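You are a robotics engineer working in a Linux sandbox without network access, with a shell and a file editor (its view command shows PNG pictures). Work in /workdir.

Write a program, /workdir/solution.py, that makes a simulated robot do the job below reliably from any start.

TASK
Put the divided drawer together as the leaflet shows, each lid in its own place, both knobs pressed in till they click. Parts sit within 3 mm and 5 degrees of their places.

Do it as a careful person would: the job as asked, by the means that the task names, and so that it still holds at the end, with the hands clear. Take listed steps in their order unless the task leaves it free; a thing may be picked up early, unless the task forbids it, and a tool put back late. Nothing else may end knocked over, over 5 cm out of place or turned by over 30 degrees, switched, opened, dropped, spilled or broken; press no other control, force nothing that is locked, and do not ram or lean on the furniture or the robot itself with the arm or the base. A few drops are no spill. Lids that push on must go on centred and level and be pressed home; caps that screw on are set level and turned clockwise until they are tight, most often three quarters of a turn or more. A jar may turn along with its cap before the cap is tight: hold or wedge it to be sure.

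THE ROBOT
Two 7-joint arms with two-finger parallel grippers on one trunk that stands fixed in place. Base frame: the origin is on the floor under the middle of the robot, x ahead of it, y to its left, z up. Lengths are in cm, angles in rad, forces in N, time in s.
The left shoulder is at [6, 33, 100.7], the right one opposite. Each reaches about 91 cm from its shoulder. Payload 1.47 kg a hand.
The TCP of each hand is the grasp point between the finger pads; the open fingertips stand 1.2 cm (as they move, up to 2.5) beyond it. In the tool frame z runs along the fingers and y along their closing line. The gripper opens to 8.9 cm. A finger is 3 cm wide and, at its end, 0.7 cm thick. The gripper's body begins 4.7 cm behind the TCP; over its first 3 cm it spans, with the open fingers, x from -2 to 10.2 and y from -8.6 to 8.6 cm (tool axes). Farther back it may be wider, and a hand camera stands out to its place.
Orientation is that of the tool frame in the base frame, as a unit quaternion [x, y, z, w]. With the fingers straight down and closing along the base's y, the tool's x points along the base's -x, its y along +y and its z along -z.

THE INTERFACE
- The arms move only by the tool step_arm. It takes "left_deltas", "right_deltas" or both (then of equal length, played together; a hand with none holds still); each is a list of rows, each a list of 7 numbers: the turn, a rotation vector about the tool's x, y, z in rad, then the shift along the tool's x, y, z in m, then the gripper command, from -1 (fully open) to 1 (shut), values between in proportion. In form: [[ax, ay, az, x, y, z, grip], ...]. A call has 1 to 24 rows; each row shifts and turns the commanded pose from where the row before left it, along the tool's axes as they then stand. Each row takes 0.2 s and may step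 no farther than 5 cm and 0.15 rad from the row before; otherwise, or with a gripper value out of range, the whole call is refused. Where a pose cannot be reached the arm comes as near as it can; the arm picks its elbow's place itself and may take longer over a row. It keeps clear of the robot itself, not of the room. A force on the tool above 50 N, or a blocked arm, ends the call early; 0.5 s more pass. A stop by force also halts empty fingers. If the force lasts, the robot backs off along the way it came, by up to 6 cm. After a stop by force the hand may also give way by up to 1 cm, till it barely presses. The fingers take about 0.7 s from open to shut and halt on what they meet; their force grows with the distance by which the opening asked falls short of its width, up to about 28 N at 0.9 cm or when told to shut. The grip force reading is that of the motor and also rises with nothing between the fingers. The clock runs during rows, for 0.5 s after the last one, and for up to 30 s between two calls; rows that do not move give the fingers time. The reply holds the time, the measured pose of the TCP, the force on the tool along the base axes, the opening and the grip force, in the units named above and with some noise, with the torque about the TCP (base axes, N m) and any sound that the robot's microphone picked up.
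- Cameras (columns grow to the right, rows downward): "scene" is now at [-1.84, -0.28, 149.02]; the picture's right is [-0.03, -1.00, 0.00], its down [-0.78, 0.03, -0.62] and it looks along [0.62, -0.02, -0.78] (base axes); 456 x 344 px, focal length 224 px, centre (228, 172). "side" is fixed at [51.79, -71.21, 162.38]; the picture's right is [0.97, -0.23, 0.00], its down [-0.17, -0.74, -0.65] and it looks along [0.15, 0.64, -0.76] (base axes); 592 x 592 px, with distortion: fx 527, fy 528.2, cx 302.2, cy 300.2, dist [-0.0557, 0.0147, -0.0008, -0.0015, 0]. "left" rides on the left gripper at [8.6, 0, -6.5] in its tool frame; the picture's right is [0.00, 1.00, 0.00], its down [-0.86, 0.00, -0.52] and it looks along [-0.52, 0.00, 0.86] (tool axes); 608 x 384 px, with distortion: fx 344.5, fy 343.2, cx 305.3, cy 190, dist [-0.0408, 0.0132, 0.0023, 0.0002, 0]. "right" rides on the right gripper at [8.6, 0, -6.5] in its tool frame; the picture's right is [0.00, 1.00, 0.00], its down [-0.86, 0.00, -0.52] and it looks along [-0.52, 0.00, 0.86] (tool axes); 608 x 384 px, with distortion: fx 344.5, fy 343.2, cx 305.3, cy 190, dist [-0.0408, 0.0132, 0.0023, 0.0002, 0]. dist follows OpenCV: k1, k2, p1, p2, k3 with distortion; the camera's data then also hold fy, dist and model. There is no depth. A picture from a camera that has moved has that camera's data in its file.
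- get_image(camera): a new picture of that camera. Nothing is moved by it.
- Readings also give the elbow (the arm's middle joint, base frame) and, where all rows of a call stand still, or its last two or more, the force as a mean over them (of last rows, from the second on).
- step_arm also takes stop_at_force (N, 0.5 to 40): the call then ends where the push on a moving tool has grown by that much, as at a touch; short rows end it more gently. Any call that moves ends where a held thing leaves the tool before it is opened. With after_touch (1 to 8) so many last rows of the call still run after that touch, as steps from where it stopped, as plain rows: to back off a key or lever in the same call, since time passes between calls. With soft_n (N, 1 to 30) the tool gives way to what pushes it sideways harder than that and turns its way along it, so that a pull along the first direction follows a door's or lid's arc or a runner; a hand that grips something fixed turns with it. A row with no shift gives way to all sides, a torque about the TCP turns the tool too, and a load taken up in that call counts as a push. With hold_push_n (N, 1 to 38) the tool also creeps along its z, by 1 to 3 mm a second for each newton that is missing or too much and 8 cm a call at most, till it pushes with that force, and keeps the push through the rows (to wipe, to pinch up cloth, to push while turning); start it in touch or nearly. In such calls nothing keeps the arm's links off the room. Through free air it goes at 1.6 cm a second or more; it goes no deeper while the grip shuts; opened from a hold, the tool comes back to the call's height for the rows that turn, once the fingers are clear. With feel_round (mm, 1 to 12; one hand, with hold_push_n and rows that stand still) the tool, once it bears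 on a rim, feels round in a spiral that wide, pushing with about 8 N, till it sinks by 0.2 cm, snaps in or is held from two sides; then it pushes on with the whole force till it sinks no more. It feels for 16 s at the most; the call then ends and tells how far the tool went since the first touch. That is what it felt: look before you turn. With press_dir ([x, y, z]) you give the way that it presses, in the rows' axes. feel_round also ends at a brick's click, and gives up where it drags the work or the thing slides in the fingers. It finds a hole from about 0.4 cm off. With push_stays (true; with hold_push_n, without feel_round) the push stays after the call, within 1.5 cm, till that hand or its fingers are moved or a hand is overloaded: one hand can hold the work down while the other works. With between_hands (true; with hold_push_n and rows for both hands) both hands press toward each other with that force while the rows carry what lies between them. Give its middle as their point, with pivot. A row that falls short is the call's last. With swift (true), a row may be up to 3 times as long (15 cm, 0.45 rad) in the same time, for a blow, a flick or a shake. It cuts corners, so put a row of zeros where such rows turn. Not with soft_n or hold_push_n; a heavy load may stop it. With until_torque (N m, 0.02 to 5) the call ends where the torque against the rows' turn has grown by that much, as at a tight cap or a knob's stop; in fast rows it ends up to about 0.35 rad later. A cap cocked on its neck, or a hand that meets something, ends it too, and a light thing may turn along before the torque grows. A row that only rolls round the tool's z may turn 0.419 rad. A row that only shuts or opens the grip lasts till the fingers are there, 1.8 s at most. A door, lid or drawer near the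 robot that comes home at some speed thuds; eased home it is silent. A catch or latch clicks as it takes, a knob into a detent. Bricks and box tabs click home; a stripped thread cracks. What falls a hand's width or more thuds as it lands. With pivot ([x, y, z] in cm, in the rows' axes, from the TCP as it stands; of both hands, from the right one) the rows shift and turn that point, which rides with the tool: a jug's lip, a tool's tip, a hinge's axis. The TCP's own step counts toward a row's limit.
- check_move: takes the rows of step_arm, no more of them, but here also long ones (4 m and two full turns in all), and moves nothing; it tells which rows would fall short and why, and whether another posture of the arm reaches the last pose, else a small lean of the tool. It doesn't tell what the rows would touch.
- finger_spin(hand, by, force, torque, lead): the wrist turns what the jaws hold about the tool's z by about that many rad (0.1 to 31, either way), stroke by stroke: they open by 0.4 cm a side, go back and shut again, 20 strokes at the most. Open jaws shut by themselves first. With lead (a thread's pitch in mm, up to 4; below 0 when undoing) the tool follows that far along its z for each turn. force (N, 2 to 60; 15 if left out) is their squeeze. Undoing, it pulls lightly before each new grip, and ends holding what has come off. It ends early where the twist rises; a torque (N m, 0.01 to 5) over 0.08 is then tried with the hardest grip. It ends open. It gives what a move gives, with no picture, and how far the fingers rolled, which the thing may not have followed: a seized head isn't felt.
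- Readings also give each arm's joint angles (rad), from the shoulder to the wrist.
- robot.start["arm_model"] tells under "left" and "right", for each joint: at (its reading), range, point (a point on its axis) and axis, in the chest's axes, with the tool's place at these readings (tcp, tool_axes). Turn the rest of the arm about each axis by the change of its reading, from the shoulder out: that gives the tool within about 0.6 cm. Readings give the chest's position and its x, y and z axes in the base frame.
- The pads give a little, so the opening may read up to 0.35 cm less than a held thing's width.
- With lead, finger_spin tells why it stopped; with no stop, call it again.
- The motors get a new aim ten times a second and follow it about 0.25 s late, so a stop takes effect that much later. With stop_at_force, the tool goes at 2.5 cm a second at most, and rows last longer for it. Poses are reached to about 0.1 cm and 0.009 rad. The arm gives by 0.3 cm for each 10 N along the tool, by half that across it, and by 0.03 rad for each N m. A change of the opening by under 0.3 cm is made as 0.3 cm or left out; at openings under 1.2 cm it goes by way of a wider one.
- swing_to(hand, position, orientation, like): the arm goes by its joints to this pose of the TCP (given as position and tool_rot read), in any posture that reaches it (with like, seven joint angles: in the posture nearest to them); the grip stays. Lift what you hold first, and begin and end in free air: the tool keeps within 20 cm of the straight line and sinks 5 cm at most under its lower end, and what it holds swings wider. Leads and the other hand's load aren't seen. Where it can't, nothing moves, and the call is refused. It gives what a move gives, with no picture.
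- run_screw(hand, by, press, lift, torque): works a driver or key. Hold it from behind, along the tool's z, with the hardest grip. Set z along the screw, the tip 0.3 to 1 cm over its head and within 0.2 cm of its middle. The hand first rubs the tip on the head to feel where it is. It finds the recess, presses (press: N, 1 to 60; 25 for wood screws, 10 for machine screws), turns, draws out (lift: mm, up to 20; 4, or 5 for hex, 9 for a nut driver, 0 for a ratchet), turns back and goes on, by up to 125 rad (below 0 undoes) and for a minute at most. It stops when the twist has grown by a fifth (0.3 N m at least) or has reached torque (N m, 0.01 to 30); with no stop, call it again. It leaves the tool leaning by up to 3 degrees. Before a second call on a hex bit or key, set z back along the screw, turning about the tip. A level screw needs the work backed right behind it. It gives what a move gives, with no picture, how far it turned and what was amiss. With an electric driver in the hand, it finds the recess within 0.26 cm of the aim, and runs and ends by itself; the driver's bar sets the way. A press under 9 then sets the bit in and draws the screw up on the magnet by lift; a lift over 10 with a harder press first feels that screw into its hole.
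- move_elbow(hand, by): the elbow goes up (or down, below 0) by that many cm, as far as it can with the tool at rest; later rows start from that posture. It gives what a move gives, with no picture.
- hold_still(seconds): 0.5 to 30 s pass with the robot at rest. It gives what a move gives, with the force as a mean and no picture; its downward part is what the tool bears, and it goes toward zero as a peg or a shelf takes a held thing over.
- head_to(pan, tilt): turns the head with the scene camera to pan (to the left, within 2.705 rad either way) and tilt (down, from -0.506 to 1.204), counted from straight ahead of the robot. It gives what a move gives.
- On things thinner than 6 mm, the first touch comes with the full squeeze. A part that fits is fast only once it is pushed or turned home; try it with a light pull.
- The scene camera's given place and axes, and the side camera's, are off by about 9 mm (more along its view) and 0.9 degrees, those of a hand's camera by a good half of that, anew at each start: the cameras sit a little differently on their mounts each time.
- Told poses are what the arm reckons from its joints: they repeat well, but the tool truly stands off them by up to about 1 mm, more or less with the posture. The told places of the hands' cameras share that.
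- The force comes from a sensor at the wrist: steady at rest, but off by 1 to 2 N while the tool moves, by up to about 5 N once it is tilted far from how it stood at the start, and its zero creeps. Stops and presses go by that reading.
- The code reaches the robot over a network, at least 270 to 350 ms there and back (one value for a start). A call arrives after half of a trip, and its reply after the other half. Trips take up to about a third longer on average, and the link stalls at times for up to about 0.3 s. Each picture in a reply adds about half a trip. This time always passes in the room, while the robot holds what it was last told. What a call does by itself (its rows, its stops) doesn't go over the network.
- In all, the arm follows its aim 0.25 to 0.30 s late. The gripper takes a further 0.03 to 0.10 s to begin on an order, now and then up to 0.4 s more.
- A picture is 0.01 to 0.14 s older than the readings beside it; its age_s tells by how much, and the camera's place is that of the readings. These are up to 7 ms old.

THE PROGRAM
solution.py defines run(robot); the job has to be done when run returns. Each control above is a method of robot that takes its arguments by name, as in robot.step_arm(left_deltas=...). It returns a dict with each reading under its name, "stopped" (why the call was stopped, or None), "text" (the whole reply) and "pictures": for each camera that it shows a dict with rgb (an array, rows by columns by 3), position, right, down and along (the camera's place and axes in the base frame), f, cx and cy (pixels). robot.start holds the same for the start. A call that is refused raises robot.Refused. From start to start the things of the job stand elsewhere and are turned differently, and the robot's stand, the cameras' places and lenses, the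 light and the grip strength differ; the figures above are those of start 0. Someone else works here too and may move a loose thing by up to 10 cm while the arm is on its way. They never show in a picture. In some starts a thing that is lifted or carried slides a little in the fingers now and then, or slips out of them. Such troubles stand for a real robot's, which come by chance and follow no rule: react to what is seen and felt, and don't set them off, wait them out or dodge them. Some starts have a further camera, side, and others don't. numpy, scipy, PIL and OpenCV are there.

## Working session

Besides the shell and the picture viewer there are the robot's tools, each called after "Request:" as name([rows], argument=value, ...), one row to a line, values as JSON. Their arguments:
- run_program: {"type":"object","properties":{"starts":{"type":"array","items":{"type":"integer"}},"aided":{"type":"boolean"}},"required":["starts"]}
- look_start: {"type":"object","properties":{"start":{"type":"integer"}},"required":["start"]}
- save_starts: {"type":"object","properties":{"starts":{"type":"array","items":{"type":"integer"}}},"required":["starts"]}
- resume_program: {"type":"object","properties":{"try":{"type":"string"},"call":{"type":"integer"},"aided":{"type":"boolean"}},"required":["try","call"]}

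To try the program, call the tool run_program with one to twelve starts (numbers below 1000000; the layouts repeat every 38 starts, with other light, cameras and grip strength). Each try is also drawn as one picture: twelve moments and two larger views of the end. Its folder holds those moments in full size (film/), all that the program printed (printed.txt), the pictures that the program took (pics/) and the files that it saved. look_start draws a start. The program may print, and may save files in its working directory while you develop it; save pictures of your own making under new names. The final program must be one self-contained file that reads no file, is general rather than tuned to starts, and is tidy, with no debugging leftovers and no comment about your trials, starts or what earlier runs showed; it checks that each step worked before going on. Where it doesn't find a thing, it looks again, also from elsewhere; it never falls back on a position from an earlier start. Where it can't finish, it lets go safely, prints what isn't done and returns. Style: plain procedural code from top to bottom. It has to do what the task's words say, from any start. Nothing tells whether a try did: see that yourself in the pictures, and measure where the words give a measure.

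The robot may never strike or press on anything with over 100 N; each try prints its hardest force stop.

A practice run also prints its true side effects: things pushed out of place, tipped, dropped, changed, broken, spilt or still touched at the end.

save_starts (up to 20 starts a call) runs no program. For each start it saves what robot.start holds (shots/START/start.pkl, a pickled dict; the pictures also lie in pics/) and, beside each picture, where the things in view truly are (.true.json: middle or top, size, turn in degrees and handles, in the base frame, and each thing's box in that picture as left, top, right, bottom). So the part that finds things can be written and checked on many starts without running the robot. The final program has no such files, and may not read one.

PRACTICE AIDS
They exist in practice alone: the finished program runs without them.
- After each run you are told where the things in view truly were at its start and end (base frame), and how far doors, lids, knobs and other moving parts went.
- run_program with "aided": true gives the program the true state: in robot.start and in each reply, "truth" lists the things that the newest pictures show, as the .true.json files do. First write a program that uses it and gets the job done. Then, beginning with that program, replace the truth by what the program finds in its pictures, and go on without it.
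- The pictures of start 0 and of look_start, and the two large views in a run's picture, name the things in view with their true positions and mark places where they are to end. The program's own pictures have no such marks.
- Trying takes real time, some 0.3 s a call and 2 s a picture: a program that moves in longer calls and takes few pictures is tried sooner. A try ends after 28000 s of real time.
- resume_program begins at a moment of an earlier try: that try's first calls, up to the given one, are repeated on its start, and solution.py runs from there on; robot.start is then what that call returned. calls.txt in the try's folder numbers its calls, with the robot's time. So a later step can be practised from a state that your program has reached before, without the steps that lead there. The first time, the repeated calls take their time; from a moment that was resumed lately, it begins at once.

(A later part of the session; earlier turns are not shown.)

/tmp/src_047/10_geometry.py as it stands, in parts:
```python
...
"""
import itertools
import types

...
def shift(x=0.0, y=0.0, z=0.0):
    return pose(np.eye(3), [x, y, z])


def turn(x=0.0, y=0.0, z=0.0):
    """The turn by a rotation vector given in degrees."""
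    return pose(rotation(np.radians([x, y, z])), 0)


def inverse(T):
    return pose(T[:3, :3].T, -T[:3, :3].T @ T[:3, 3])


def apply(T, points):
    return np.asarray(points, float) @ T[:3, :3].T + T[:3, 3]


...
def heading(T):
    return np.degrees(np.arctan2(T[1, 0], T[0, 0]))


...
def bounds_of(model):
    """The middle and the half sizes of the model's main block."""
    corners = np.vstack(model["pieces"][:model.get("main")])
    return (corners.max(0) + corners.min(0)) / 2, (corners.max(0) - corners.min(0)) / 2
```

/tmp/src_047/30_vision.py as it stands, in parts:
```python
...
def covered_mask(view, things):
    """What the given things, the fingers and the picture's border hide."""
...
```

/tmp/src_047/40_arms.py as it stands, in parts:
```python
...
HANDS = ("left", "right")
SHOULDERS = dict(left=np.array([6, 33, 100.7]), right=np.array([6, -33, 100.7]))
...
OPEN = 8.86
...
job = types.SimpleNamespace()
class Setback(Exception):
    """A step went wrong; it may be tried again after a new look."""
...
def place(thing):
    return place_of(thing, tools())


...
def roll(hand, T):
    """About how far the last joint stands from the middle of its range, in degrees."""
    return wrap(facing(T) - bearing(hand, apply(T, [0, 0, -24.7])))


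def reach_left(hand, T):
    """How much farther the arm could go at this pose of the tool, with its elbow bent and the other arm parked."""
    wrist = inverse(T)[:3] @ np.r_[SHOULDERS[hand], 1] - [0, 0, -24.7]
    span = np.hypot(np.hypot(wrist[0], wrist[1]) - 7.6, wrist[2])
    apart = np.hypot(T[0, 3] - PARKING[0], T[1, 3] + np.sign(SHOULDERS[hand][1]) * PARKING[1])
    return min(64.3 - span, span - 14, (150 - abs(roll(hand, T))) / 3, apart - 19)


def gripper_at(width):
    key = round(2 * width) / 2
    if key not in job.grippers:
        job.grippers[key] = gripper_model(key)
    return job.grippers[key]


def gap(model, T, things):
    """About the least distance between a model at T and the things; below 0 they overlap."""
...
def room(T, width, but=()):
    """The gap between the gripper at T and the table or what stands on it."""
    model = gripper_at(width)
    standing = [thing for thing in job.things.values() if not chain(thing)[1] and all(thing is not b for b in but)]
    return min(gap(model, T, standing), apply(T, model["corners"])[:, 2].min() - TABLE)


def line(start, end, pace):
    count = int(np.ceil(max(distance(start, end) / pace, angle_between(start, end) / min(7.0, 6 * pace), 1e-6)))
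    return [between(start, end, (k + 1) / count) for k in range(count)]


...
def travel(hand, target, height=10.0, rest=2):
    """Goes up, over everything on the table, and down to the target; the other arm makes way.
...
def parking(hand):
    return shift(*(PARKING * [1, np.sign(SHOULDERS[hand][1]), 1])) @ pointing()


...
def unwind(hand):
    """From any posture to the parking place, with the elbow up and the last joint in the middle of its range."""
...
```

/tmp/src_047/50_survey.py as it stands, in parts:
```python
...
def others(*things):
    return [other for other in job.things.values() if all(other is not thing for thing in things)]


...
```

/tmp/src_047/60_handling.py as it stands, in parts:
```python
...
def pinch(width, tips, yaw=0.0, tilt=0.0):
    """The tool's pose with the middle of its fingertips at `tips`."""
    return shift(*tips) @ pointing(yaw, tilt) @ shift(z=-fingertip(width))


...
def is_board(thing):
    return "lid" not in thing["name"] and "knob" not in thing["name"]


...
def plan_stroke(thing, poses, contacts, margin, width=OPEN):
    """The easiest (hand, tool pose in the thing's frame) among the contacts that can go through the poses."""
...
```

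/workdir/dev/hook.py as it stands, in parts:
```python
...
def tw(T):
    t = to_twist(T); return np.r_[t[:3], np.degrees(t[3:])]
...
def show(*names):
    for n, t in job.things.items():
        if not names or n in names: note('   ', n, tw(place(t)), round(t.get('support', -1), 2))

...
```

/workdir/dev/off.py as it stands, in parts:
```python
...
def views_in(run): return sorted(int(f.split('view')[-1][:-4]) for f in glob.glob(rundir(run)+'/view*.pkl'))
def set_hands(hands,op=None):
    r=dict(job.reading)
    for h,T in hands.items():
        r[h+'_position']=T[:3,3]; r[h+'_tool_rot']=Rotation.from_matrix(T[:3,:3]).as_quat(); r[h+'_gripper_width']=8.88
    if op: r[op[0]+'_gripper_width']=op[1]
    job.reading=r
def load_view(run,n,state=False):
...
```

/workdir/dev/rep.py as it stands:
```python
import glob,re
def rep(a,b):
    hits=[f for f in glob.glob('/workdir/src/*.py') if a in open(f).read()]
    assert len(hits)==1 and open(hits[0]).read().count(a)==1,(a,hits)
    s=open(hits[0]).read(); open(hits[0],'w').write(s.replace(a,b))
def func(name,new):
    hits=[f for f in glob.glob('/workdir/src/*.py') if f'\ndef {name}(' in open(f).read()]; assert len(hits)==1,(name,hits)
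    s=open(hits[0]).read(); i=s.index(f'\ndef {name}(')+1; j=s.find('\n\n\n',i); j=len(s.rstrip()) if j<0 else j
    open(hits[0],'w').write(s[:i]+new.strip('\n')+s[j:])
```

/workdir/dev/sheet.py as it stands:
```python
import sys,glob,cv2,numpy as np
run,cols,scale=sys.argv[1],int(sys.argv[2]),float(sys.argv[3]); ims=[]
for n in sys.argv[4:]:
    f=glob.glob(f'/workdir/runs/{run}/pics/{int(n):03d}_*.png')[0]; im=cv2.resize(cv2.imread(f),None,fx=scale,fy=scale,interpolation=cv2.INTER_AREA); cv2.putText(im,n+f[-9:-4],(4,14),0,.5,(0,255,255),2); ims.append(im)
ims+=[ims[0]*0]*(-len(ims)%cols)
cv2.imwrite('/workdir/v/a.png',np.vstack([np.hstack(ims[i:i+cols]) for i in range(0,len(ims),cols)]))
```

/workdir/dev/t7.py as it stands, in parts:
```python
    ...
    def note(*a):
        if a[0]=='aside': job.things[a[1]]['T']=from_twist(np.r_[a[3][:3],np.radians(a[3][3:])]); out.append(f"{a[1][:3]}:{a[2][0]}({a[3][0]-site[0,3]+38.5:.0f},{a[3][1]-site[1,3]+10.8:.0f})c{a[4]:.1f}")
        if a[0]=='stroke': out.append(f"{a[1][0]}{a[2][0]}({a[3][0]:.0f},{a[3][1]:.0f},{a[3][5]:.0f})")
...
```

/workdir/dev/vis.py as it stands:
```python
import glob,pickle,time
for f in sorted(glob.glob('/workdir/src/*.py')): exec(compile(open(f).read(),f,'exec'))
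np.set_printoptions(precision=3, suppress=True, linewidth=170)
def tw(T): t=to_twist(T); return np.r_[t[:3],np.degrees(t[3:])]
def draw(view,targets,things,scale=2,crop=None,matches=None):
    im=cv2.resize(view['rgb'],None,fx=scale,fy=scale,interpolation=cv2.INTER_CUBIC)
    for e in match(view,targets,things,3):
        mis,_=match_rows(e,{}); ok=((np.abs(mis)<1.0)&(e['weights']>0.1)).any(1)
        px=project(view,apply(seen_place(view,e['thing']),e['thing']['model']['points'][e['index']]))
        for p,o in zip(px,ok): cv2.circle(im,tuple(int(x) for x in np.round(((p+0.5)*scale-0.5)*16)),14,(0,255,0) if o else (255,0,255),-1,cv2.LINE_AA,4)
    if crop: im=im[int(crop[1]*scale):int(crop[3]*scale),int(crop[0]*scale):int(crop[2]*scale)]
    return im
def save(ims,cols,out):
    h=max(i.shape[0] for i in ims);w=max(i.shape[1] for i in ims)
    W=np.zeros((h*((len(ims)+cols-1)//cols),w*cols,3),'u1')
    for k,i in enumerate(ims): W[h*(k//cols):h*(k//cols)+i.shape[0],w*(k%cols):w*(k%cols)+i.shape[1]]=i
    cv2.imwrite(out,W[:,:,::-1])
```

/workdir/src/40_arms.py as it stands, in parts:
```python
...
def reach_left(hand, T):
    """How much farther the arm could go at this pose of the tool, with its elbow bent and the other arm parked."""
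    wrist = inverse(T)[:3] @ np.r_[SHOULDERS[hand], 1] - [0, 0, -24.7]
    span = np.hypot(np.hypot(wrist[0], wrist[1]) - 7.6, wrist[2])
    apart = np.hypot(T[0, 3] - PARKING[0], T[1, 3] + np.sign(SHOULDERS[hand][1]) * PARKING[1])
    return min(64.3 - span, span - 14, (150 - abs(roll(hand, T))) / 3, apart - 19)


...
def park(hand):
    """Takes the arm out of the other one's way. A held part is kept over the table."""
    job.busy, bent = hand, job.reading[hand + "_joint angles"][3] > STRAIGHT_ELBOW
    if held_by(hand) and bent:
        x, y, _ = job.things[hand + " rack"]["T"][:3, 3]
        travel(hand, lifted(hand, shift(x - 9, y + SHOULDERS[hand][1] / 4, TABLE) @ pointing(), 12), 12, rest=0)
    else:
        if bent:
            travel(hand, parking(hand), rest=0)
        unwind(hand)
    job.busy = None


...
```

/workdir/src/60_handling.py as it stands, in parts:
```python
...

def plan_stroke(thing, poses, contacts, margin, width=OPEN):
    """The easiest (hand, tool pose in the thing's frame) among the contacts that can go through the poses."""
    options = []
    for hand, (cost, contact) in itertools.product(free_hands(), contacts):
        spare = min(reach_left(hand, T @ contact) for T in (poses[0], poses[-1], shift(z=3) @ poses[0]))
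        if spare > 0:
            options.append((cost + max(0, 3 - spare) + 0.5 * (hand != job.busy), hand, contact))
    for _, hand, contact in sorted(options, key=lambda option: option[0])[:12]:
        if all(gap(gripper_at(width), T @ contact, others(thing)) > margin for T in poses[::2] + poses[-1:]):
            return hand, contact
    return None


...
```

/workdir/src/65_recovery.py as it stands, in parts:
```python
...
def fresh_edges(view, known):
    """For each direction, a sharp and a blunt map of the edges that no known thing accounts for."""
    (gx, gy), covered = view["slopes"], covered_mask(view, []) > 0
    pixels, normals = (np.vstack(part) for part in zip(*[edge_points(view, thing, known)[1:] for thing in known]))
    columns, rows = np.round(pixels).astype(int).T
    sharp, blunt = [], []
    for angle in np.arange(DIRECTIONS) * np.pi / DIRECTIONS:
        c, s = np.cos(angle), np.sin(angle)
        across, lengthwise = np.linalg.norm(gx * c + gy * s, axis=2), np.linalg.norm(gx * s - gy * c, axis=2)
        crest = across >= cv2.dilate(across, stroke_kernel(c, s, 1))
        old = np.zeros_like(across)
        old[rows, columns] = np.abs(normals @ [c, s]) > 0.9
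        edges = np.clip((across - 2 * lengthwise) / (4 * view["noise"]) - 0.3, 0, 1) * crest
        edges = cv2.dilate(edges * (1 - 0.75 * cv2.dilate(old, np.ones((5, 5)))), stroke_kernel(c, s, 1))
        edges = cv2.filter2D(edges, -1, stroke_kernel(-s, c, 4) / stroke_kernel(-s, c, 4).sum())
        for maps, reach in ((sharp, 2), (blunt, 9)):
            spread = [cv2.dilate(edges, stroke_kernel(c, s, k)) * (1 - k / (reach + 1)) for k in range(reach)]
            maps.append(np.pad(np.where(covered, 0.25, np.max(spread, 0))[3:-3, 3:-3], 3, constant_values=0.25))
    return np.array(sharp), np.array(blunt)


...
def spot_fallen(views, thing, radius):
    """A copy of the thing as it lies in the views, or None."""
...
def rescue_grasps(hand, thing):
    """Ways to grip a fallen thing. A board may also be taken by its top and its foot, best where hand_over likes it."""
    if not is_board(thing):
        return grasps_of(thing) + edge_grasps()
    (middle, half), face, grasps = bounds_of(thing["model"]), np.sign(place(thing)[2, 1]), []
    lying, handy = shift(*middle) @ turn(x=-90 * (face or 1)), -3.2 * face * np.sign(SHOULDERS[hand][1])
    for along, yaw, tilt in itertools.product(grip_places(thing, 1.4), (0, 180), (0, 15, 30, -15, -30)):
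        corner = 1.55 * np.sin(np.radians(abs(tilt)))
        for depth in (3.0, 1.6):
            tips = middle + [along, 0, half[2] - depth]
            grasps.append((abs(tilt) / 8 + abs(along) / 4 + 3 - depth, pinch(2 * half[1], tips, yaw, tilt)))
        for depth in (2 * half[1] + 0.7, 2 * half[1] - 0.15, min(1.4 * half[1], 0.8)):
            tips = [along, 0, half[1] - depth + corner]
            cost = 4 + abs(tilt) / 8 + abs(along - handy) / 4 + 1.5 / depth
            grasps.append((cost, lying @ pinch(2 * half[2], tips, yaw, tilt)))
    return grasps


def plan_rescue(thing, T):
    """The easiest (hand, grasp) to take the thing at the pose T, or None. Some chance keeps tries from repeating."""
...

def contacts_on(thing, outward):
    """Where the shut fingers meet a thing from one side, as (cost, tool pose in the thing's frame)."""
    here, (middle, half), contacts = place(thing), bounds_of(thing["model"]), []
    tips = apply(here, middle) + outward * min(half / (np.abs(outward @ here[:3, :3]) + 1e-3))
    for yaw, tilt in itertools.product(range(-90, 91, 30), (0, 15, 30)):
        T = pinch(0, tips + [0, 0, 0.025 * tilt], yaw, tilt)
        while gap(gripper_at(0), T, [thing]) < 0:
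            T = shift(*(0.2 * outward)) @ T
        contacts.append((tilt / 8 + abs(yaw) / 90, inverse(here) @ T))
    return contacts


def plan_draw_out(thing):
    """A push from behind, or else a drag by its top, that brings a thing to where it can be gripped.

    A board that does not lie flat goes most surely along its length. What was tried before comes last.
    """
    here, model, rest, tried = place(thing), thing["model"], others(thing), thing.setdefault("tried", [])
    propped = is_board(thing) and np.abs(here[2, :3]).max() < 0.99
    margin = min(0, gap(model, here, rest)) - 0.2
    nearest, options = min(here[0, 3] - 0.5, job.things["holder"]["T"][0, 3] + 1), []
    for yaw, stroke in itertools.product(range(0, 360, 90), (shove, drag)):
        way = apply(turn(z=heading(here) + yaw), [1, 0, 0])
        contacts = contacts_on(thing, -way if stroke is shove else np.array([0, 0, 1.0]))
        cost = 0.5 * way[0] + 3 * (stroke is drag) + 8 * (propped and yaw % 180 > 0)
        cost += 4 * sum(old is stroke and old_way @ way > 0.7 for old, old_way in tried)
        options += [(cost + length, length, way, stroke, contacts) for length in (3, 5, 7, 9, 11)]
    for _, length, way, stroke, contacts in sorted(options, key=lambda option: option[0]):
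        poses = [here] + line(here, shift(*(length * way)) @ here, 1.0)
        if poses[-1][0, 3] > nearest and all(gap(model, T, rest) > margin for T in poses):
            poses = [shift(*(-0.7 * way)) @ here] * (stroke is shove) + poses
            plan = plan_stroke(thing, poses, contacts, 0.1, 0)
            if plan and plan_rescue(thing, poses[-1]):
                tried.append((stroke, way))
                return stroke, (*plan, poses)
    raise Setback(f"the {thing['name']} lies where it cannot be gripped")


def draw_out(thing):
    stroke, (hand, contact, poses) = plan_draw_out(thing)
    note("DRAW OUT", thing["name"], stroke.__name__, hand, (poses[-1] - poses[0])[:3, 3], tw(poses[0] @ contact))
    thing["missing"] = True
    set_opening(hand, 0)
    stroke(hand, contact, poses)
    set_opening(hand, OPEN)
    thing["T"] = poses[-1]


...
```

View /workdir/v/a.png

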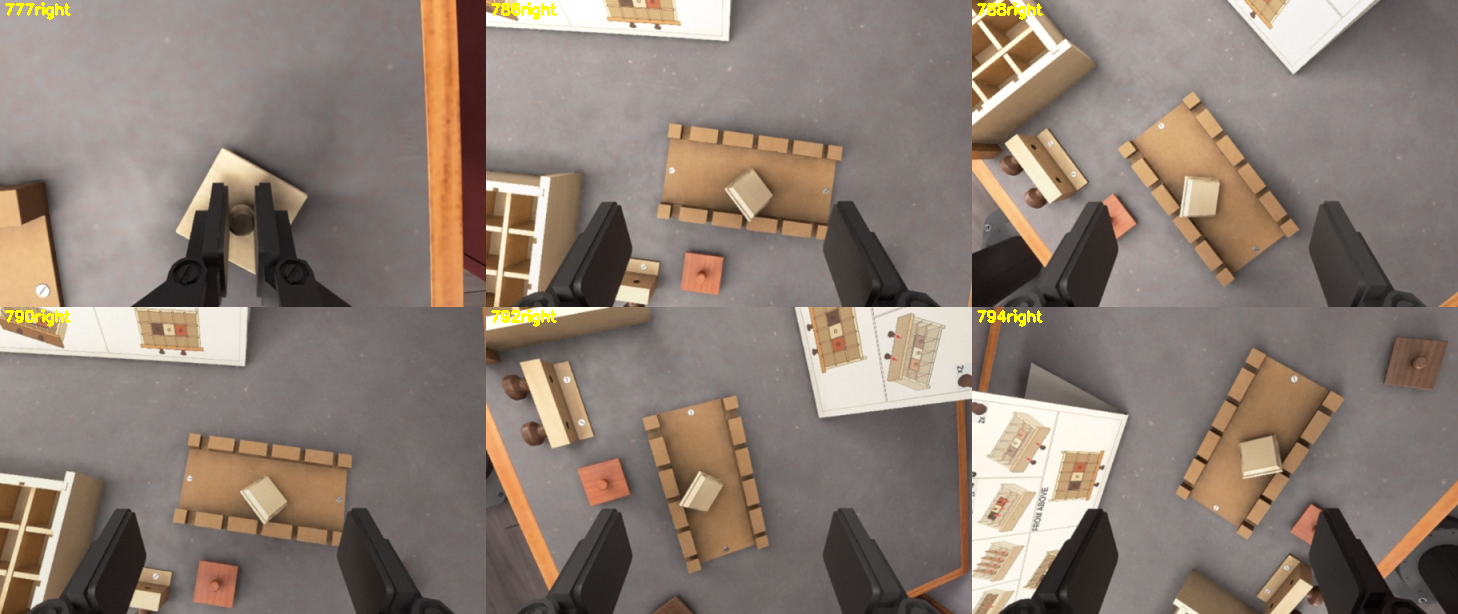

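```bash
cd /workdir; grep -n -A22 "^def covered_mask" src/30_vision.py; grep -n -A14 "^def leaflet_model" src/20_models.py; grep -n -A32 "^def edge_points" src/30_vision.py; ls runs/047_start475/pics | tail -12 | paste -sd' '; python3 dev/sheet.py 047_start475 3 0.8 $(ls runs/047_start475/pics/*.png | tail -3 | xargs -n1 basename | cut -c1-3)
```

```text
245:def covered_mask(view, things):
246-    """What the given things, the fingers and the picture's border hide."""
247-    mask = np.zeros(view["rgb"].shape[:2], np.float32)
248-    for thing in list(things) + view["hiding"]:
249-        T = seen_place(view, thing)
250-        for piece in thing["model"]["pieces"]:
251-            corners = apply(T, piece)
252-            if corners[:, 2].min() > 0.5:
253-                cv2.fillConvexPoly(mask, cv2.convexHull(np.round(project(view, corners)).astype(np.int32)), 1.0)
254-    return cv2.dilate(mask, np.ones((3, 3), np.uint8))
255-
256-
257-def face_outline(model, T=np.eye(4), count=12):
258-    """Points and tangents round the top of the model's bounds, as it stands at T, and points on that face."""
259-    corners = apply(T, np.vstack(model["pieces"][:model.get("main")]))
260-    low, high = corners.min(0), corners.max(0)
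261-    middle, half = np.r_[(low[:2] + high[:2]) / 2, high[2]], (high - low) / 2 * [1, 1, 0]
262-    points, tangents = [], []
263-    for along, across in ((0, 1), (1, 0)):
264-        shares = np.linspace(-0.85, 0.85, int(np.clip(count * half[along] / half.max(), 3, count)))
265-        for sign in (-1, 1):
266-            points.append(middle + np.outer(shares, np.eye(3)[along] * half) + sign * np.eye(3)[across] * half)
267-            tangents.append(np.tile(np.eye(3)[along], (len(shares), 1)))
138:def leaflet_model():
139-    return solid([apply(turn(y=30), box((0, 0.05), (-21, 21), (0, 29.7)))], plain=[box((0.3, 17), (-21, 21), (-3, 0))])
140-
141-
142-def fingertip(width):
143-    """How far the fingertips stand beyond the TCP."""
144-    return np.sqrt(5.5 ** 2 - (width / 2 - 0.9) ** 2) - 3.0
145-
146-
147-def gripper_model(width):
148-    """In the tool's frame. Its points cover the surface, to measure the room around it."""
149-    tip, y = fingertip(width), width / 2
150-    pad = np.r_[box((-1.55, 1.55), (y, y + 0.75), [tip]), box((-1.55, 1.55), (y, y + 1.3), [tip - 3.7])]
151-    knuckle = np.r_[box((-2, 2), (y + 0.1, y + 1.6), [tip - 3.7]), box((-2, 2), (y + 0.1, y + 3.6), [tip - 6]),
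152-                    box((-2, 2), (0, y + 4.1), [-7.5])]
103:def edge_points(view, thing, things, step=4.0):
104-    """The thing's edge points that the camera sees, about `step` pixels apart: indices, pixels, normals."""
105-    model, T = thing["model"], seen_place(view, thing)
106-    points = apply(T, model["points"])
107-    pixels = project(view, points)
108-    rounded = "normals" in model
109-    if rounded:
110-        normals, rays = model["normals"] @ T[:3, :3].T, points / np.linalg.norm(points, axis=1, keepdims=True)
111-    tangents = np.cross(normals, rays) if rounded else model["tangents"] @ T[:3, :3].T
112-    along = project(view, points + 0.02 * tangents) - pixels
113-    scale = np.linalg.norm(along, axis=1) / 0.02
114-    if rounded:
115-        chosen = np.abs((normals * rays).sum(1)) < 0.07
116-    else:
117-        chosen = np.arange(len(points)) % np.clip(np.round(step / (0.22 * scale + 1e-6)), 1, 6) == 0
118-    index = np.flatnonzero(chosen & (points[:, 2] > 2) & in_picture(view, pixels)
119-                           & (scale * points[:, 2] > 0.2 * view["focal"][0]))
120-    index = index[~hidden(view, points[index], things)]
121-    return index, pixels[index], along[index][:, ::-1] * [1, -1] / (0.02 * scale[index, None])
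122-
123-
124-def edge_strength(view, pixels, normals):
125-    """The picture's slope across edges with the given normals, less what runs the wrong way."""
126-    gx, gy = (sample(slope, pixels) for slope in view["slopes"])
127-    across = np.linalg.norm(gx * normals[..., :1] + gy * normals[..., 1:], axis=-1)
128-    lengthwise = np.linalg.norm(gx * normals[..., 1:] - gy * normals[..., :1], axis=-1)
129-    return across, lengthwise
130-
131-
132-def find_edges(view, pixels, normals, reach):
133-    """The three likeliest edges on each normal: offsets in pixels, and weights from 0 to 1."""
134-    offsets = np.arange(-np.ceil(reach) - 1, np.ceil(reach) + 1.1, 1.0)
135-    beside = normals[:, None, None, ::-1] * [1, -1] * np.array([-1.0, 0.0, 1.0])[:, None]
887_right.json 887_right.png 893_right.json 893_right.png 902_right.json 902_right.png 904_right.json 904_right.png 906_right.json 906_right.png 910_left.json 910_left.png
```

View /workdir/v/a.png

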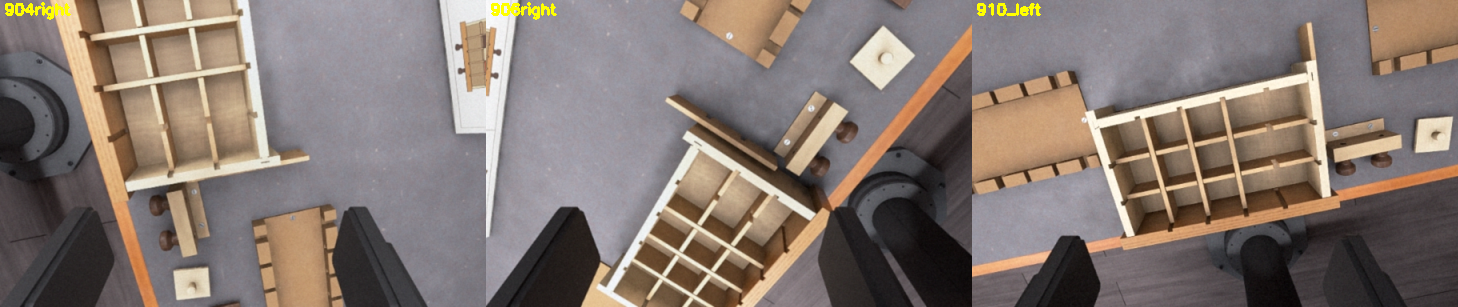

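```bash
cd /workdir; ls runs/047_start475/*.pkl | xargs -n1 basename | tail -8 | paste -sd' '; ls runs/047_start475/ck*; cat > dev/t23.py <<'EOF'
exec(open('/workdir/dev/off.py').read())
run='047_start475'
load_view(run,views_in(run)[-1],True)
job.reading=dict(job.reading,time_s=500.0); set_hands({h:parking(h) for h in HANDS}); job.busy=None
show()
B=job.things['short divider 4']
print('gap',gap(B['model'],B['T'],others(B)),[(o['name'],round(gap(B['model'],B['T'],[o]),2)) for o in others(B) if gap(B['model'],B['T'],[o])<3])
T=B['T']
for hand in HANDS:
  res=[]
  for cost,g in rescue_grasps(hand,B):
    t=T@g; slant=np.degrees(np.arccos(np.clip(-t[2,2],-1,1)))
    if slant<55:
        res.append((round(room(t,0.9+1.6,[B]),2),round(min(reach_left(hand,shift(z=z)@t) for z in (0,4)),1),tw(g)))
  res.sort(key=lambda r:-r[0])
  for r in res[:12]: print(hand,r)
EOF
python3 dev/t23.py
```

```text
view772.pkl view814.pkl view820.pkl view826.pkl view835.pkl view837.pkl view839.pkl view843.pkl
runs/047_start475/ck_bottom.pkl
runs/047_start475/ck_s0.pkl
runs/047_start475/ck_s1.pkl
runs/047_start475/ck_s2.pkl
runs/047_start475/ck_s3.pkl
runs/047_start475/ck_s4.pkl
runs/047_start475/ck_s5.pkl
runs/047_start475/ck_s6.pkl
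runs/047_start475/ck_s7.pkl
runs/047_start475/ck_s8.pkl
runs/047_start475/ck_survey.pkl
[0]     left rack [72.022 32.917 74.003 -0.069 -0.076  0.02 ] -1
[0]     left side [63.353 17.959 74.002 -0.024 -0.091 -0.968] -1
[0]     long divider 1 [60.587  4.737 75.001 -0.093 -0.063 89.439] -1
[0]     long divider 2 [ 65.783   4.67   75.006   0.059  -0.095 -90.555] -1
[0]     back [71.285  4.614 75.023 -0.092 -0.068 89.367] -1
[0]     front [ 54.731   4.84   73.996   0.078  -0.098 -90.599] -1
[0]     right rack [ 75.025 -30.431  74.028  -0.005  -0.036   0.217] -1
[0]     right side [63.107 -8.568 74.014  0.034 -0.105 -1.22 ] -1
[0]     short divider 1 [63.292 12.498 75.009 -0.02  -0.091 -0.921] -1
[0]     short divider 2 [63.206  7.296 75.01  -0.01  -0.091 -0.911] -1
[0]     short divider 3 [ 63.229   2.121  75.016  -0.131   0.032 179.245] -1
[0]     short divider 4 [69.545 -9.98  74.     0.     0.    -0.804] -1
[0]     leaflet [98.697  8.164 74.     0.     0.     9.422] -1
[0]     holder [ 59.023 -15.62   74.012   0.04   -0.02    0.296] -1
[0]     bottom [63.861  4.695 74.01  -0.018 -0.091 -0.854] -1
[0]     left knob [ 57.068 -13.032  76.754   0.055  -6.02    0.294] -1
[0]     right knob [ 57.095 -18.232  76.75    0.055  -6.02    0.294] -1
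[0]     walnut lid [ 62.158 -34.836  74.     -0.      0.     89.962] -1
[0]     maple lid [ 58.554 -27.043  73.988  -0.005  -0.003  82.558] -1
[0]     cherry lid [ 71.538 -51.398  73.996   0.006  -0.002  68.271] -1
gap 0.396354883666872 [('long divider 1', np.float64(1.24)), ('long divider 2', np.float64(1.24)), ('back', np.float64(1.11)), ('right side', np.float64(0.4)), ('holder', np.float64(0.89)), ('bottom', np.float64(1.14)), ('left knob', np.float64(2.37))]
left (np.float64(1.41), np.float64(-17.0), array([  7.189,   0.   ,   4.783, 178.46 ,   0.   , -23.495]))
left (np.float64(1.41), np.float64(-17.0), array([   7.189,   -0.   ,    4.783,   -0.   , -165.   ,   -0.   ]))
left (np.float64(1.4), np.float64(-23.3), array([  7.784,   0.   ,   4.537, 173.867,   0.   , -46.587]))
left (np.float64(1.4), np.float64(-23.3), array([   7.784,   -0.   ,    4.537,   -0.   , -150.   ,   -0.   ]))
left (np.float64(1.21), np.float64(-10.7), array([  6.55 ,   0.   ,   4.867, 180.   ,   0.   ,   0.   ]))
left (np.float64(1.21), np.float64(-10.7), array([  6.55 ,  -0.   ,   4.867,   0.   , 180.   ,   0.   ]))
left (np.float64(0.98), np.float64(-10.6), array([  6.55 ,   0.   ,   3.467, 180.   ,   0.   ,   0.   ]))
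left (np.float64(0.98), np.float64(-10.6), array([  6.55 ,  -0.   ,   3.467,   0.   , 180.   ,   0.   ]))
left (np.float64(0.58), np.float64(-16.9), array([  7.189,   0.   ,   3.383, 178.46 ,   0.   , -23.495]))
left (np.float64(0.58), np.float64(-16.9), array([   7.189,   -0.   ,    3.383,   -0.   , -165.   ,   -0.   ]))
left (np.float64(0.21), np.float64(-21.8), array([  6.146,   0.   ,   3.137, 173.867,   0.   , -46.587]))
left (np.float64(0.21), np.float64(-21.8), array([   6.146,   -0.   ,    3.137,   -0.   , -150.   ,   -0.   ]))
right (np.float64(1.41), np.float64(-9.2), array([  7.189,   0.   ,   4.783, 178.46 ,   0.   , -23.495]))
right (np.float64(1.41), np.float64(-9.2), array([   7.189,   -0.   ,    4.783,   -0.   , -165.   ,   -0.   ]))
right (np.float64(1.4), np.float64(-16.0), array([  7.784,   0.   ,   4.537, 173.867,   0.   , -46.587]))
right (np.float64(1.4), np.float64(-16.0), array([   7.784,   -0.   ,    4.537,   -0.   , -150.   ,   -0.   ]))
right (np.float64(1.21), np.float64(-2.2), array([  6.55 ,   0.   ,   4.867, 180.   ,   0.   ,   0.   ]))
right (np.float64(1.21), np.float64(-3.7), array([  6.55 ,  -0.   ,   4.867,   0.   , 180.   ,   0.   ]))
right (np.float64(0.98), np.float64(-2.1), array([  6.55 ,   0.   ,   3.467, 180.   ,   0.   ,   0.   ]))
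right (np.float64(0.98), np.float64(-3.7), array([  6.55 ,  -0.   ,   3.467,   0.   , 180.   ,   0.   ]))
right (np.float64(0.58), np.float64(-9.0), array([  7.189,   0.   ,   3.383, 178.46 ,   0.   , -23.495]))
right (np.float64(0.58), np.float64(-9.0), array([   7.189,   -0.   ,    3.383,   -0.   , -165.   ,   -0.   ]))
right (np.float64(0.21), np.float64(-14.4), array([  6.146,   0.   ,   3.137, 173.867,   0.   , -46.587]))
right (np.float64(0.21), np.float64(-14.4), array([   6.146,   -0.   ,    3.137,   -0.   , -150.   ,   -0.   ]))
```

```bash
cd /workdir; sed -i 's/res.sort(key=lambda r:-r\[0\])/res=[r for r in res if r[1]>-1]; res.sort(key=lambda r:-r[0])/' dev/t23.py; cat >> dev/t23.py <<'EOF'
print(job.things['right side']['model']['high'],job.things['holder']['model']['high'],job.things['holder']['model']['low'],B['model']['high'])
EOF
python3 dev/t23.py | tail -26; sed -n '147,162p' src/20_models.py
```

```text
gap 0.396354883666872 [('long divider 1', np.float64(1.24)), ('long divider 2', np.float64(1.24)), ('back', np.float64(1.11)), ('right side', np.float64(0.4)), ('holder', np.float64(0.89)), ('bottom', np.float64(1.14)), ('left knob', np.float64(2.37))]
left (np.float64(-0.71), np.float64(0.2), array([ -6.55 ,   0.   ,   4.867, 180.   ,   0.   ,   0.   ]))
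left (np.float64(-0.71), np.float64(0.2), array([ -6.55 ,  -0.   ,   4.867,   0.   , 180.   ,   0.   ]))
left (np.float64(-0.75), np.float64(2.0), array([ -2.276,   0.   ,   4.783, 178.46 ,  -0.   ,  23.495]))
left (np.float64(-0.75), np.float64(2.0), array([ -2.276,  -0.   ,   4.783,   0.   , 165.   ,   0.   ]))
left (np.float64(-0.75), np.float64(0.6), array([ -0.639,   0.   ,   4.783, 178.46 ,  -0.   ,  23.495]))
left (np.float64(-0.75), np.float64(0.6), array([ -0.639,  -0.   ,   4.783,   0.   , 165.   ,   0.   ]))
left (np.float64(-0.78), np.float64(3.2), array([ -3.914,   0.   ,   4.783, 178.46 ,  -0.   ,  23.495]))
left (np.float64(-0.78), np.float64(2.7), array([ -3.914,  -0.   ,   4.783,   0.   , 165.   ,   0.   ]))
left (np.float64(-0.8), np.float64(5.8), array([ -7.189,   0.   ,   4.783, 178.46 ,  -0.   ,  23.495]))
left (np.float64(-0.8), np.float64(3.3), array([ -7.189,  -0.   ,   4.783,   0.   , 165.   ,   0.   ]))
left (np.float64(-0.8), np.float64(4.5), array([ -5.551,   0.   ,   4.783, 178.46 ,  -0.   ,  23.495]))
left (np.float64(-0.8), np.float64(3.0), array([ -5.551,  -0.   ,   4.783,   0.   , 165.   ,   0.   ]))
right (np.float64(-0.09), np.float64(4.4), array([  5.911,   0.   ,   4.783, 178.46 ,  -0.   ,  23.495]))
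right (np.float64(-0.42), np.float64(-0.5), array([  4.913,   0.   ,   3.467, 180.   ,   0.   ,   0.   ]))
right (np.float64(-0.42), np.float64(-0.7), array([  4.913,   0.   ,   4.867, 180.   ,   0.   ,   0.   ]))
right (np.float64(-0.46), np.float64(4.5), array([  5.911,   0.   ,   3.383, 178.46 ,  -0.   ,  23.495]))
right (np.float64(-0.68), np.float64(5.4), array([ -1.638,   0.   ,   4.867, 180.   ,   0.   ,   0.   ]))
right (np.float64(-0.69), np.float64(7.0), array([ -3.275,   0.   ,   4.867, 180.   ,   0.   ,   0.   ]))
right (np.float64(-0.7), np.float64(8.5), array([ -4.912,   0.   ,   4.867, 180.   ,   0.   ,   0.   ]))
right (np.float64(-0.71), np.float64(10.0), array([ -6.55 ,   0.   ,   4.867, 180.   ,   0.   ,   0.   ]))
right (np.float64(-0.73), np.float64(5.9), array([  4.274,   0.   ,   4.783, 178.46 ,  -0.   ,  23.495]))
right (np.float64(-0.75), np.float64(12.0), array([ -2.276,   0.   ,   4.783, 178.46 ,  -0.   ,  23.495]))
right (np.float64(-0.75), np.float64(10.5), array([ -0.639,   0.   ,   4.783, 178.46 ,  -0.   ,  23.495]))
right (np.float64(-0.77), np.float64(1.6), array([ -4.274,   0.   ,   4.783, 178.46 ,   0.   , -23.495]))
[9.8  0.55 7.  ] [3.52 4.52 4.65] [ 0.   -4.52  0.  ] [7.85 0.3  4.  ]
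def gripper_model(width):
    """In the tool's frame. Its points cover the surface, to measure the room around it."""
    tip, y = fingertip(width), width / 2
    pad = np.r_[box((-1.55, 1.55), (y, y + 0.75), [tip]), box((-1.55, 1.55), (y, y + 1.3), [tip - 3.7])]
    knuckle = np.r_[box((-2, 2), (y + 0.1, y + 1.6), [tip - 3.7]), box((-2, 2), (y + 0.1, y + 3.6), [tip - 6]),
                    box((-2, 2), (0, y + 4.1), [-7.5])]
    trunk = [box((-4, 4), (-6.5, 6.5), (-16, -7.5)), box((4, 10.4), (-4.8, 4.8), (-12, -4.7)),
             box((-5.5, 5.5), (-5.5, 5.5), (-30, -16))]
    fingers = [piece * [1, sign, 1] for piece in (pad, knuckle) for sign in (-1, 1)]
    model = solid([], plain=fingers + trunk)
    model["fingers"] = solid([], plain=[piece + [0.15, 0, 0.1] for piece in fingers])
    model["points"] = np.unique([a + share * (b - a) for piece in model["pieces"]
                                 for a, b in itertools.combinations(piece, 2) for share in (0, 0.5, 1)], axis=0)
    return model
```

```bash
cd /workdir; head -20 src/10_geometry.py; cat > /tmp/e1.py <<'EOF'
exec(open('/workdir/dev/rep.py').read())
rep('''    return min(64.3 - span, span - 14, (150 - abs(roll(hand, T))) / 3, apart - 19)''',
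'''    ahead = apply(T, [0, 0, -24.7])[0] - SHOULDERS[hand][0]
    return min(64.3 - span, span - 14, (150 - abs(roll(hand, T))) / 3, apart - 19, 2 * (ahead - 4))''')
rep('''        if bent:
            travel(hand, parking(hand), rest=0)
        unwind(hand)''','''        if bent:
            with contextlib.suppress(Setback):
                travel(hand, parking(hand), rest=0)
        unwind(hand)''')
rep('import itertools\n','import contextlib\nimport itertools\n')
rep('''covered_mask(view, []) > 0''','''covered_mask(view, [job.things["leaflet"]]) > 0''')
rep('''(0, 180), (0, 15, 30, -15, -30)):
        corner''','''(0, 180), (0, 8, 15, 30, -8, -15, -30)):
        corner''')
rep('''def plan_stroke(thing, poses, contacts, margin, width=OPEN):''','''def plan_stroke(thing, poses, contacts, margin, width=OPEN, most=12):''')
rep('''key=lambda option: option[0])[:12]:
        if all(gap(gripper_at(width)''','''key=lambda option: option[0])[:most]:
        if all(gap(gripper_at(width)''')
func('contacts_on','''def contacts_on(thing, outward):
    """Where the shut fingers meet a thing from one side, as (cost, tool pose in the thing's frame)."""
    here, (middle, half), contacts = place(thing), bounds_of(thing["model"]), []
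    centre = apply(here, middle) + outward * min(half / (np.abs(outward @ here[:3, :3]) + 1e-3))
    aside = [side * size * axis for size, axis in zip((0.6 * half[0], 0.65), here[:3, :2].T)
             if abs(axis @ outward) < 0.5 and abs(axis[2]) < 0.5 for side in (1, -1)]
    for offset, yaw, tilt in itertools.product([np.zeros(3)] + aside, range(-90, 91, 30), (0, 15, 30)):
        T = pinch(0, centre + offset + [0, 0, 0.025 * tilt], yaw, tilt)
        while gap(gripper_at(0), T, [thing]) < 0:
            T = shift(*(0.2 * outward)) @ T
        contacts.append((tilt / 8 + abs(yaw) / 90 + 2.5 * offset.any(), inverse(here) @ T))
    return contacts
''')
func('plan_draw_out','''def plan_draw_out(thing):
    """A push from behind, or else a drag by its top, that brings a thing to where it can be gripped.

    A board that does not lie flat goes most surely along its length. What was tried before comes last.
    If no stroke is sure to help, any will do that the thing can begin to follow.
    """
    here, model, rest, tried = place(thing), thing["model"], others(thing), thing.setdefault("tried", [])
    propped = is_board(thing) and np.abs(here[2, :3]).max() < 0.99
    margin = min(0, gap(model, here, rest)) - 0.2
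    nearest, options = min(here[0, 3] - 0.5, job.things["holder"]["T"][0, 3] + 1), []
    for yaw, pushed in itertools.product(range(0, 360, 90), (True, False)):
        way = apply(turn(z=heading(here) + yaw), [1, 0, 0])
        contacts = contacts_on(thing, -way if pushed else np.array([0, 0, 1.0]))
        cost = 0.5 * way[0] + 3 * (not pushed) + 8 * (propped and yaw % 180 > 0)
        cost += 4 * sum(was_pushed == pushed and old_way @ way > 0.7 for was_pushed, old_way in tried)
        options += [(cost + length, length, way, pushed, contacts, True) for length in (3, 5, 7, 9, 11)]
        options.append((cost + 40 + 3 * way[0], 2.5, way, pushed, contacts, False))
    for _, length, way, pushed, contacts, sure in sorted(options, key=lambda option: option[0]):
        poses = [here] + line(here, shift(*(length * way)) @ here, 1.0)
        if poses[-1][0, 3] > nearest and all(gap(model, T, rest) > margin for T in (poses if sure else poses[:2])):
            poses = [shift(*(-0.7 * way)) @ here] * pushed + poses
            plan = plan_stroke(thing, poses, contacts, 0.1, 0, 100)
            if plan and (not sure or plan_rescue(thing, poses[-1])):
                tried.append((pushed, way))
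                return shove if pushed else drag, (*plan, poses)
    raise Setback(f"the {thing['name']} lies where it cannot be gripped")
''')
rep('''    stroke, (hand, contact, poses) = plan_draw_out(thing)
    note("DRAW OUT", thing["name"], stroke.__name__, hand, (poses[-1] - poses[0])[:3, 3], tw(poses[0] @ contact))
    thing["missing"] = True
''','''    thing["missing"] = True
    stroke, (hand, contact, poses) = plan_draw_out(thing)
    note("DRAW OUT", thing["name"], stroke.__name__, hand, (poses[-1] - poses[0])[:3, 3], tw(poses[0] @ contact))
''')
EOF
python3 /tmp/e1.py; cat dev/vis.py | head -5; cat > dev/t24.py <<'EOF'
exec(open('/workdir/dev/off.py').read())
def what(B):
    t0=time.time(); p=plan_rescue(B,place(B))
    if p: print('rescue',p[0],tw(p[1]),tw(place(B)@p[1]))
    for _ in range(3):
        try: stroke,(hand,contact,poses)=plan_draw_out(B)
        except Setback as e: print(e); break
        p=plan_rescue(B,poses[-1]); print(stroke.__name__,hand,tw(poses[0]@contact),(poses[-1]-poses[0])[:3,3],'then',p and (p[0],tw(p[1])),round(time.time()-t0))
run='047_start475'
load_view(run,views_in(run)[-1],True)
job.reading=dict(job.reading,time_s=500.0); set_hands({h:parking(h) for h in HANDS}); job.busy=None
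B=job.things['short divider 4']; what(B)
B['T']=shift(x=-3)@B['T']; B['tried']=[]; what(B)
B['T']=shift(x=-3)@B['T']; B['tried']=[]; what(B)
run='047_start472'
ns=[n for n in views_in(run) if 726<=n<=731]; print(ns)
load_view(run,ns[-1],True); vs=[load_view(run,n) for n in ns]
job.reading=dict(job.reading,time_s=500.0)
B=job.things['maple lid']; B['missing']=True
c=spot_fallen(vs,B,4); print(tw(c['T']))
set_hands({h:parking(h) for h in HANDS}); job.busy=None
B['T']=c['T']; B['fallen']=True; what(B)
save([(v['rgb']*(1-0.5*covered_mask(v,[job.things['leaflet']]))[...,None]).astype(np.uint8) if v['rgb'].max()>2 else (255*v['rgb']*(1-0.5*covered_mask(v,[job.things['leaflet']]))[...,None]).astype(np.uint8) for v in vs],3,'/workdir/v/a.png')
EOF
python3 dev/t24.py
```

```text
"""Puts the divided drawer together as its leaflet shows.

Every part is known by a solid model. The hand cameras are calibrated on the racks, and the
models' edges are fitted to their pictures to find the parts on the table, in the fingers and in
the drawer. The joints are then closed by touch, and each is checked before the next step.
Lengths are in cm; poses are 4 x 4 matrices in the base frame unless said otherwise.
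"""
import itertools
import types

import cv2
import numpy as np
from scipy.spatial import ConvexHull
from scipy.spatial.transform import Rotation


# ---------------------------------------------------------------- poses

def rotation(vector):
    angle = np.linalg.norm(vector)
import glob,pickle,time
for f in sorted(glob.glob('/workdir/src/*.py')): exec(compile(open(f).read(),f,'exec'))
np.set_printoptions(precision=3, suppress=True, linewidth=170)
def tw(T): t=to_twist(T); return np.r_[t[:3],np.degrees(t[3:])]
def draw(view,targets,things,scale=2,crop=None,matches=None):
rescue right [  6.207   0.      3.443 179.562  -0.     12.556] [ 75.751 -10.067  77.443 179.501  -1.259  12.552]
drag right [ 69.536 -10.63   80.624 180.      0.      0.   ] [ 3.    -0.042  0.   ] then ('right', array([  2.932,   0.   ,   4.843, 179.562,  -0.   ,  12.556])) 4
drag right [ 69.536 -10.63   80.624 180.      0.      0.   ] [ 3.    -0.042  0.   ] then ('right', array([  2.932,   0.   ,   4.843, 179.562,  -0.   ,  12.556])) 9
drag right [ 69.536 -10.63   80.624 180.      0.      0.   ] [ 3.    -0.042  0.   ] then ('right', array([  2.932,   0.   ,   4.843, 179.562,  -0.   ,  12.556])) 14
drag right [ 66.536 -10.63   80.624 180.      0.      0.   ] [ 3.    -0.042  0.   ] then ('right', array([  6.207,   0.   ,   3.443, 179.562,  -0.   ,  12.556])) 3
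drag right [ 66.536 -10.63   80.624 180.      0.      0.   ] [ 3.    -0.042  0.   ] then ('right', array([  6.207,   0.   ,   3.443, 179.562,  -0.   ,  12.556])) 5
drag right [ 66.536 -10.63   80.624 180.      0.      0.   ] [ 3.    -0.042  0.   ] then ('right', array([  6.207,   0.   ,   3.443, 179.562,  -0.   ,  12.556])) 8
drag right [ 63.536 -10.63   80.624 180.      0.      0.   ] [ 6.999 -0.098  0.   ] then ('right', array([  5.911,   0.   ,   3.383, 178.46 ,  -0.   ,  23.495])) 4
drag right [ 63.536 -10.63   80.624 180.      0.      0.   ] [ 6.999 -0.098  0.   ] then ('right', array([  5.911,   0.   ,   3.383, 178.46 ,  -0.   ,  23.495])) 7
drag right [ 63.536 -10.63   80.624 180.      0.      0.   ] [ 6.999 -0.098  0.   ] then ('right', array([  5.911,   0.   ,   3.383, 178.46 ,  -0.   ,  23.495])) 10
[727, 729, 731]
[0]   fallen? 0.723 0.667 415 0.132 [  73.963  -15.957   77.031  -56.325 -134.777  -18.241]
[0]   fallen? 0.726 0.688 417 0.144 [  73.969  -15.955   77.041 -135.078  -55.209   18.009]
[0]   fallen? 0.729 0.711 418 0.169 [  73.981  -15.944   77.077 -135.187  -55.691   21.318]
[0]   fallen? 0.048 0.147 156 -0.674 [ 78.279 -12.316  74.73   -1.853  -2.609  67.623]
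[0]   fallen? 0.048 0.127 173 -0.678 [ 78.549 -12.1    75.048  -0.026   1.223  77.94 ]
[0]   fallen? 0.042 0.136 169 -0.706 [ 78.463 -12.073  75.188   1.702   2.502  78.084]
[0]   fallen? 0.035 0.106 198 5.0 [ 78.615 -12.145  81.967  -1.249  -0.442  72.377]
[  73.981  -15.944   77.077 -135.187  -55.691   21.318]
rescue right [ -0.     -2.863  -0.142 -54.335 -54.335 -77.599] [ 72.442 -14.328  78.877  55.156 137.611 -20.009]
shove right [ 70.325 -18.915  78.776 180.     -0.      0.   ] [2.59  2.642 0.   ] then ('right', array([ -0.   ,  -1.359,   0.405, -54.335, -54.335, -77.599])) 1
shove right [ 70.267 -12.347  78.776 180.     -0.      0.   ] [ 2.642 -2.59   0.   ] then ('right', array([ -0.   ,  -1.946,  -0.223, -46.724, -46.724, -80.928])) 2
drag right [ 72.952 -15.595  81.116 178.46   -0.     23.495] [2.1   2.142 0.   ] then ('right', array([ -0.   ,  -1.359,   0.405, -54.335, -54.335, -77.599])) 3
```

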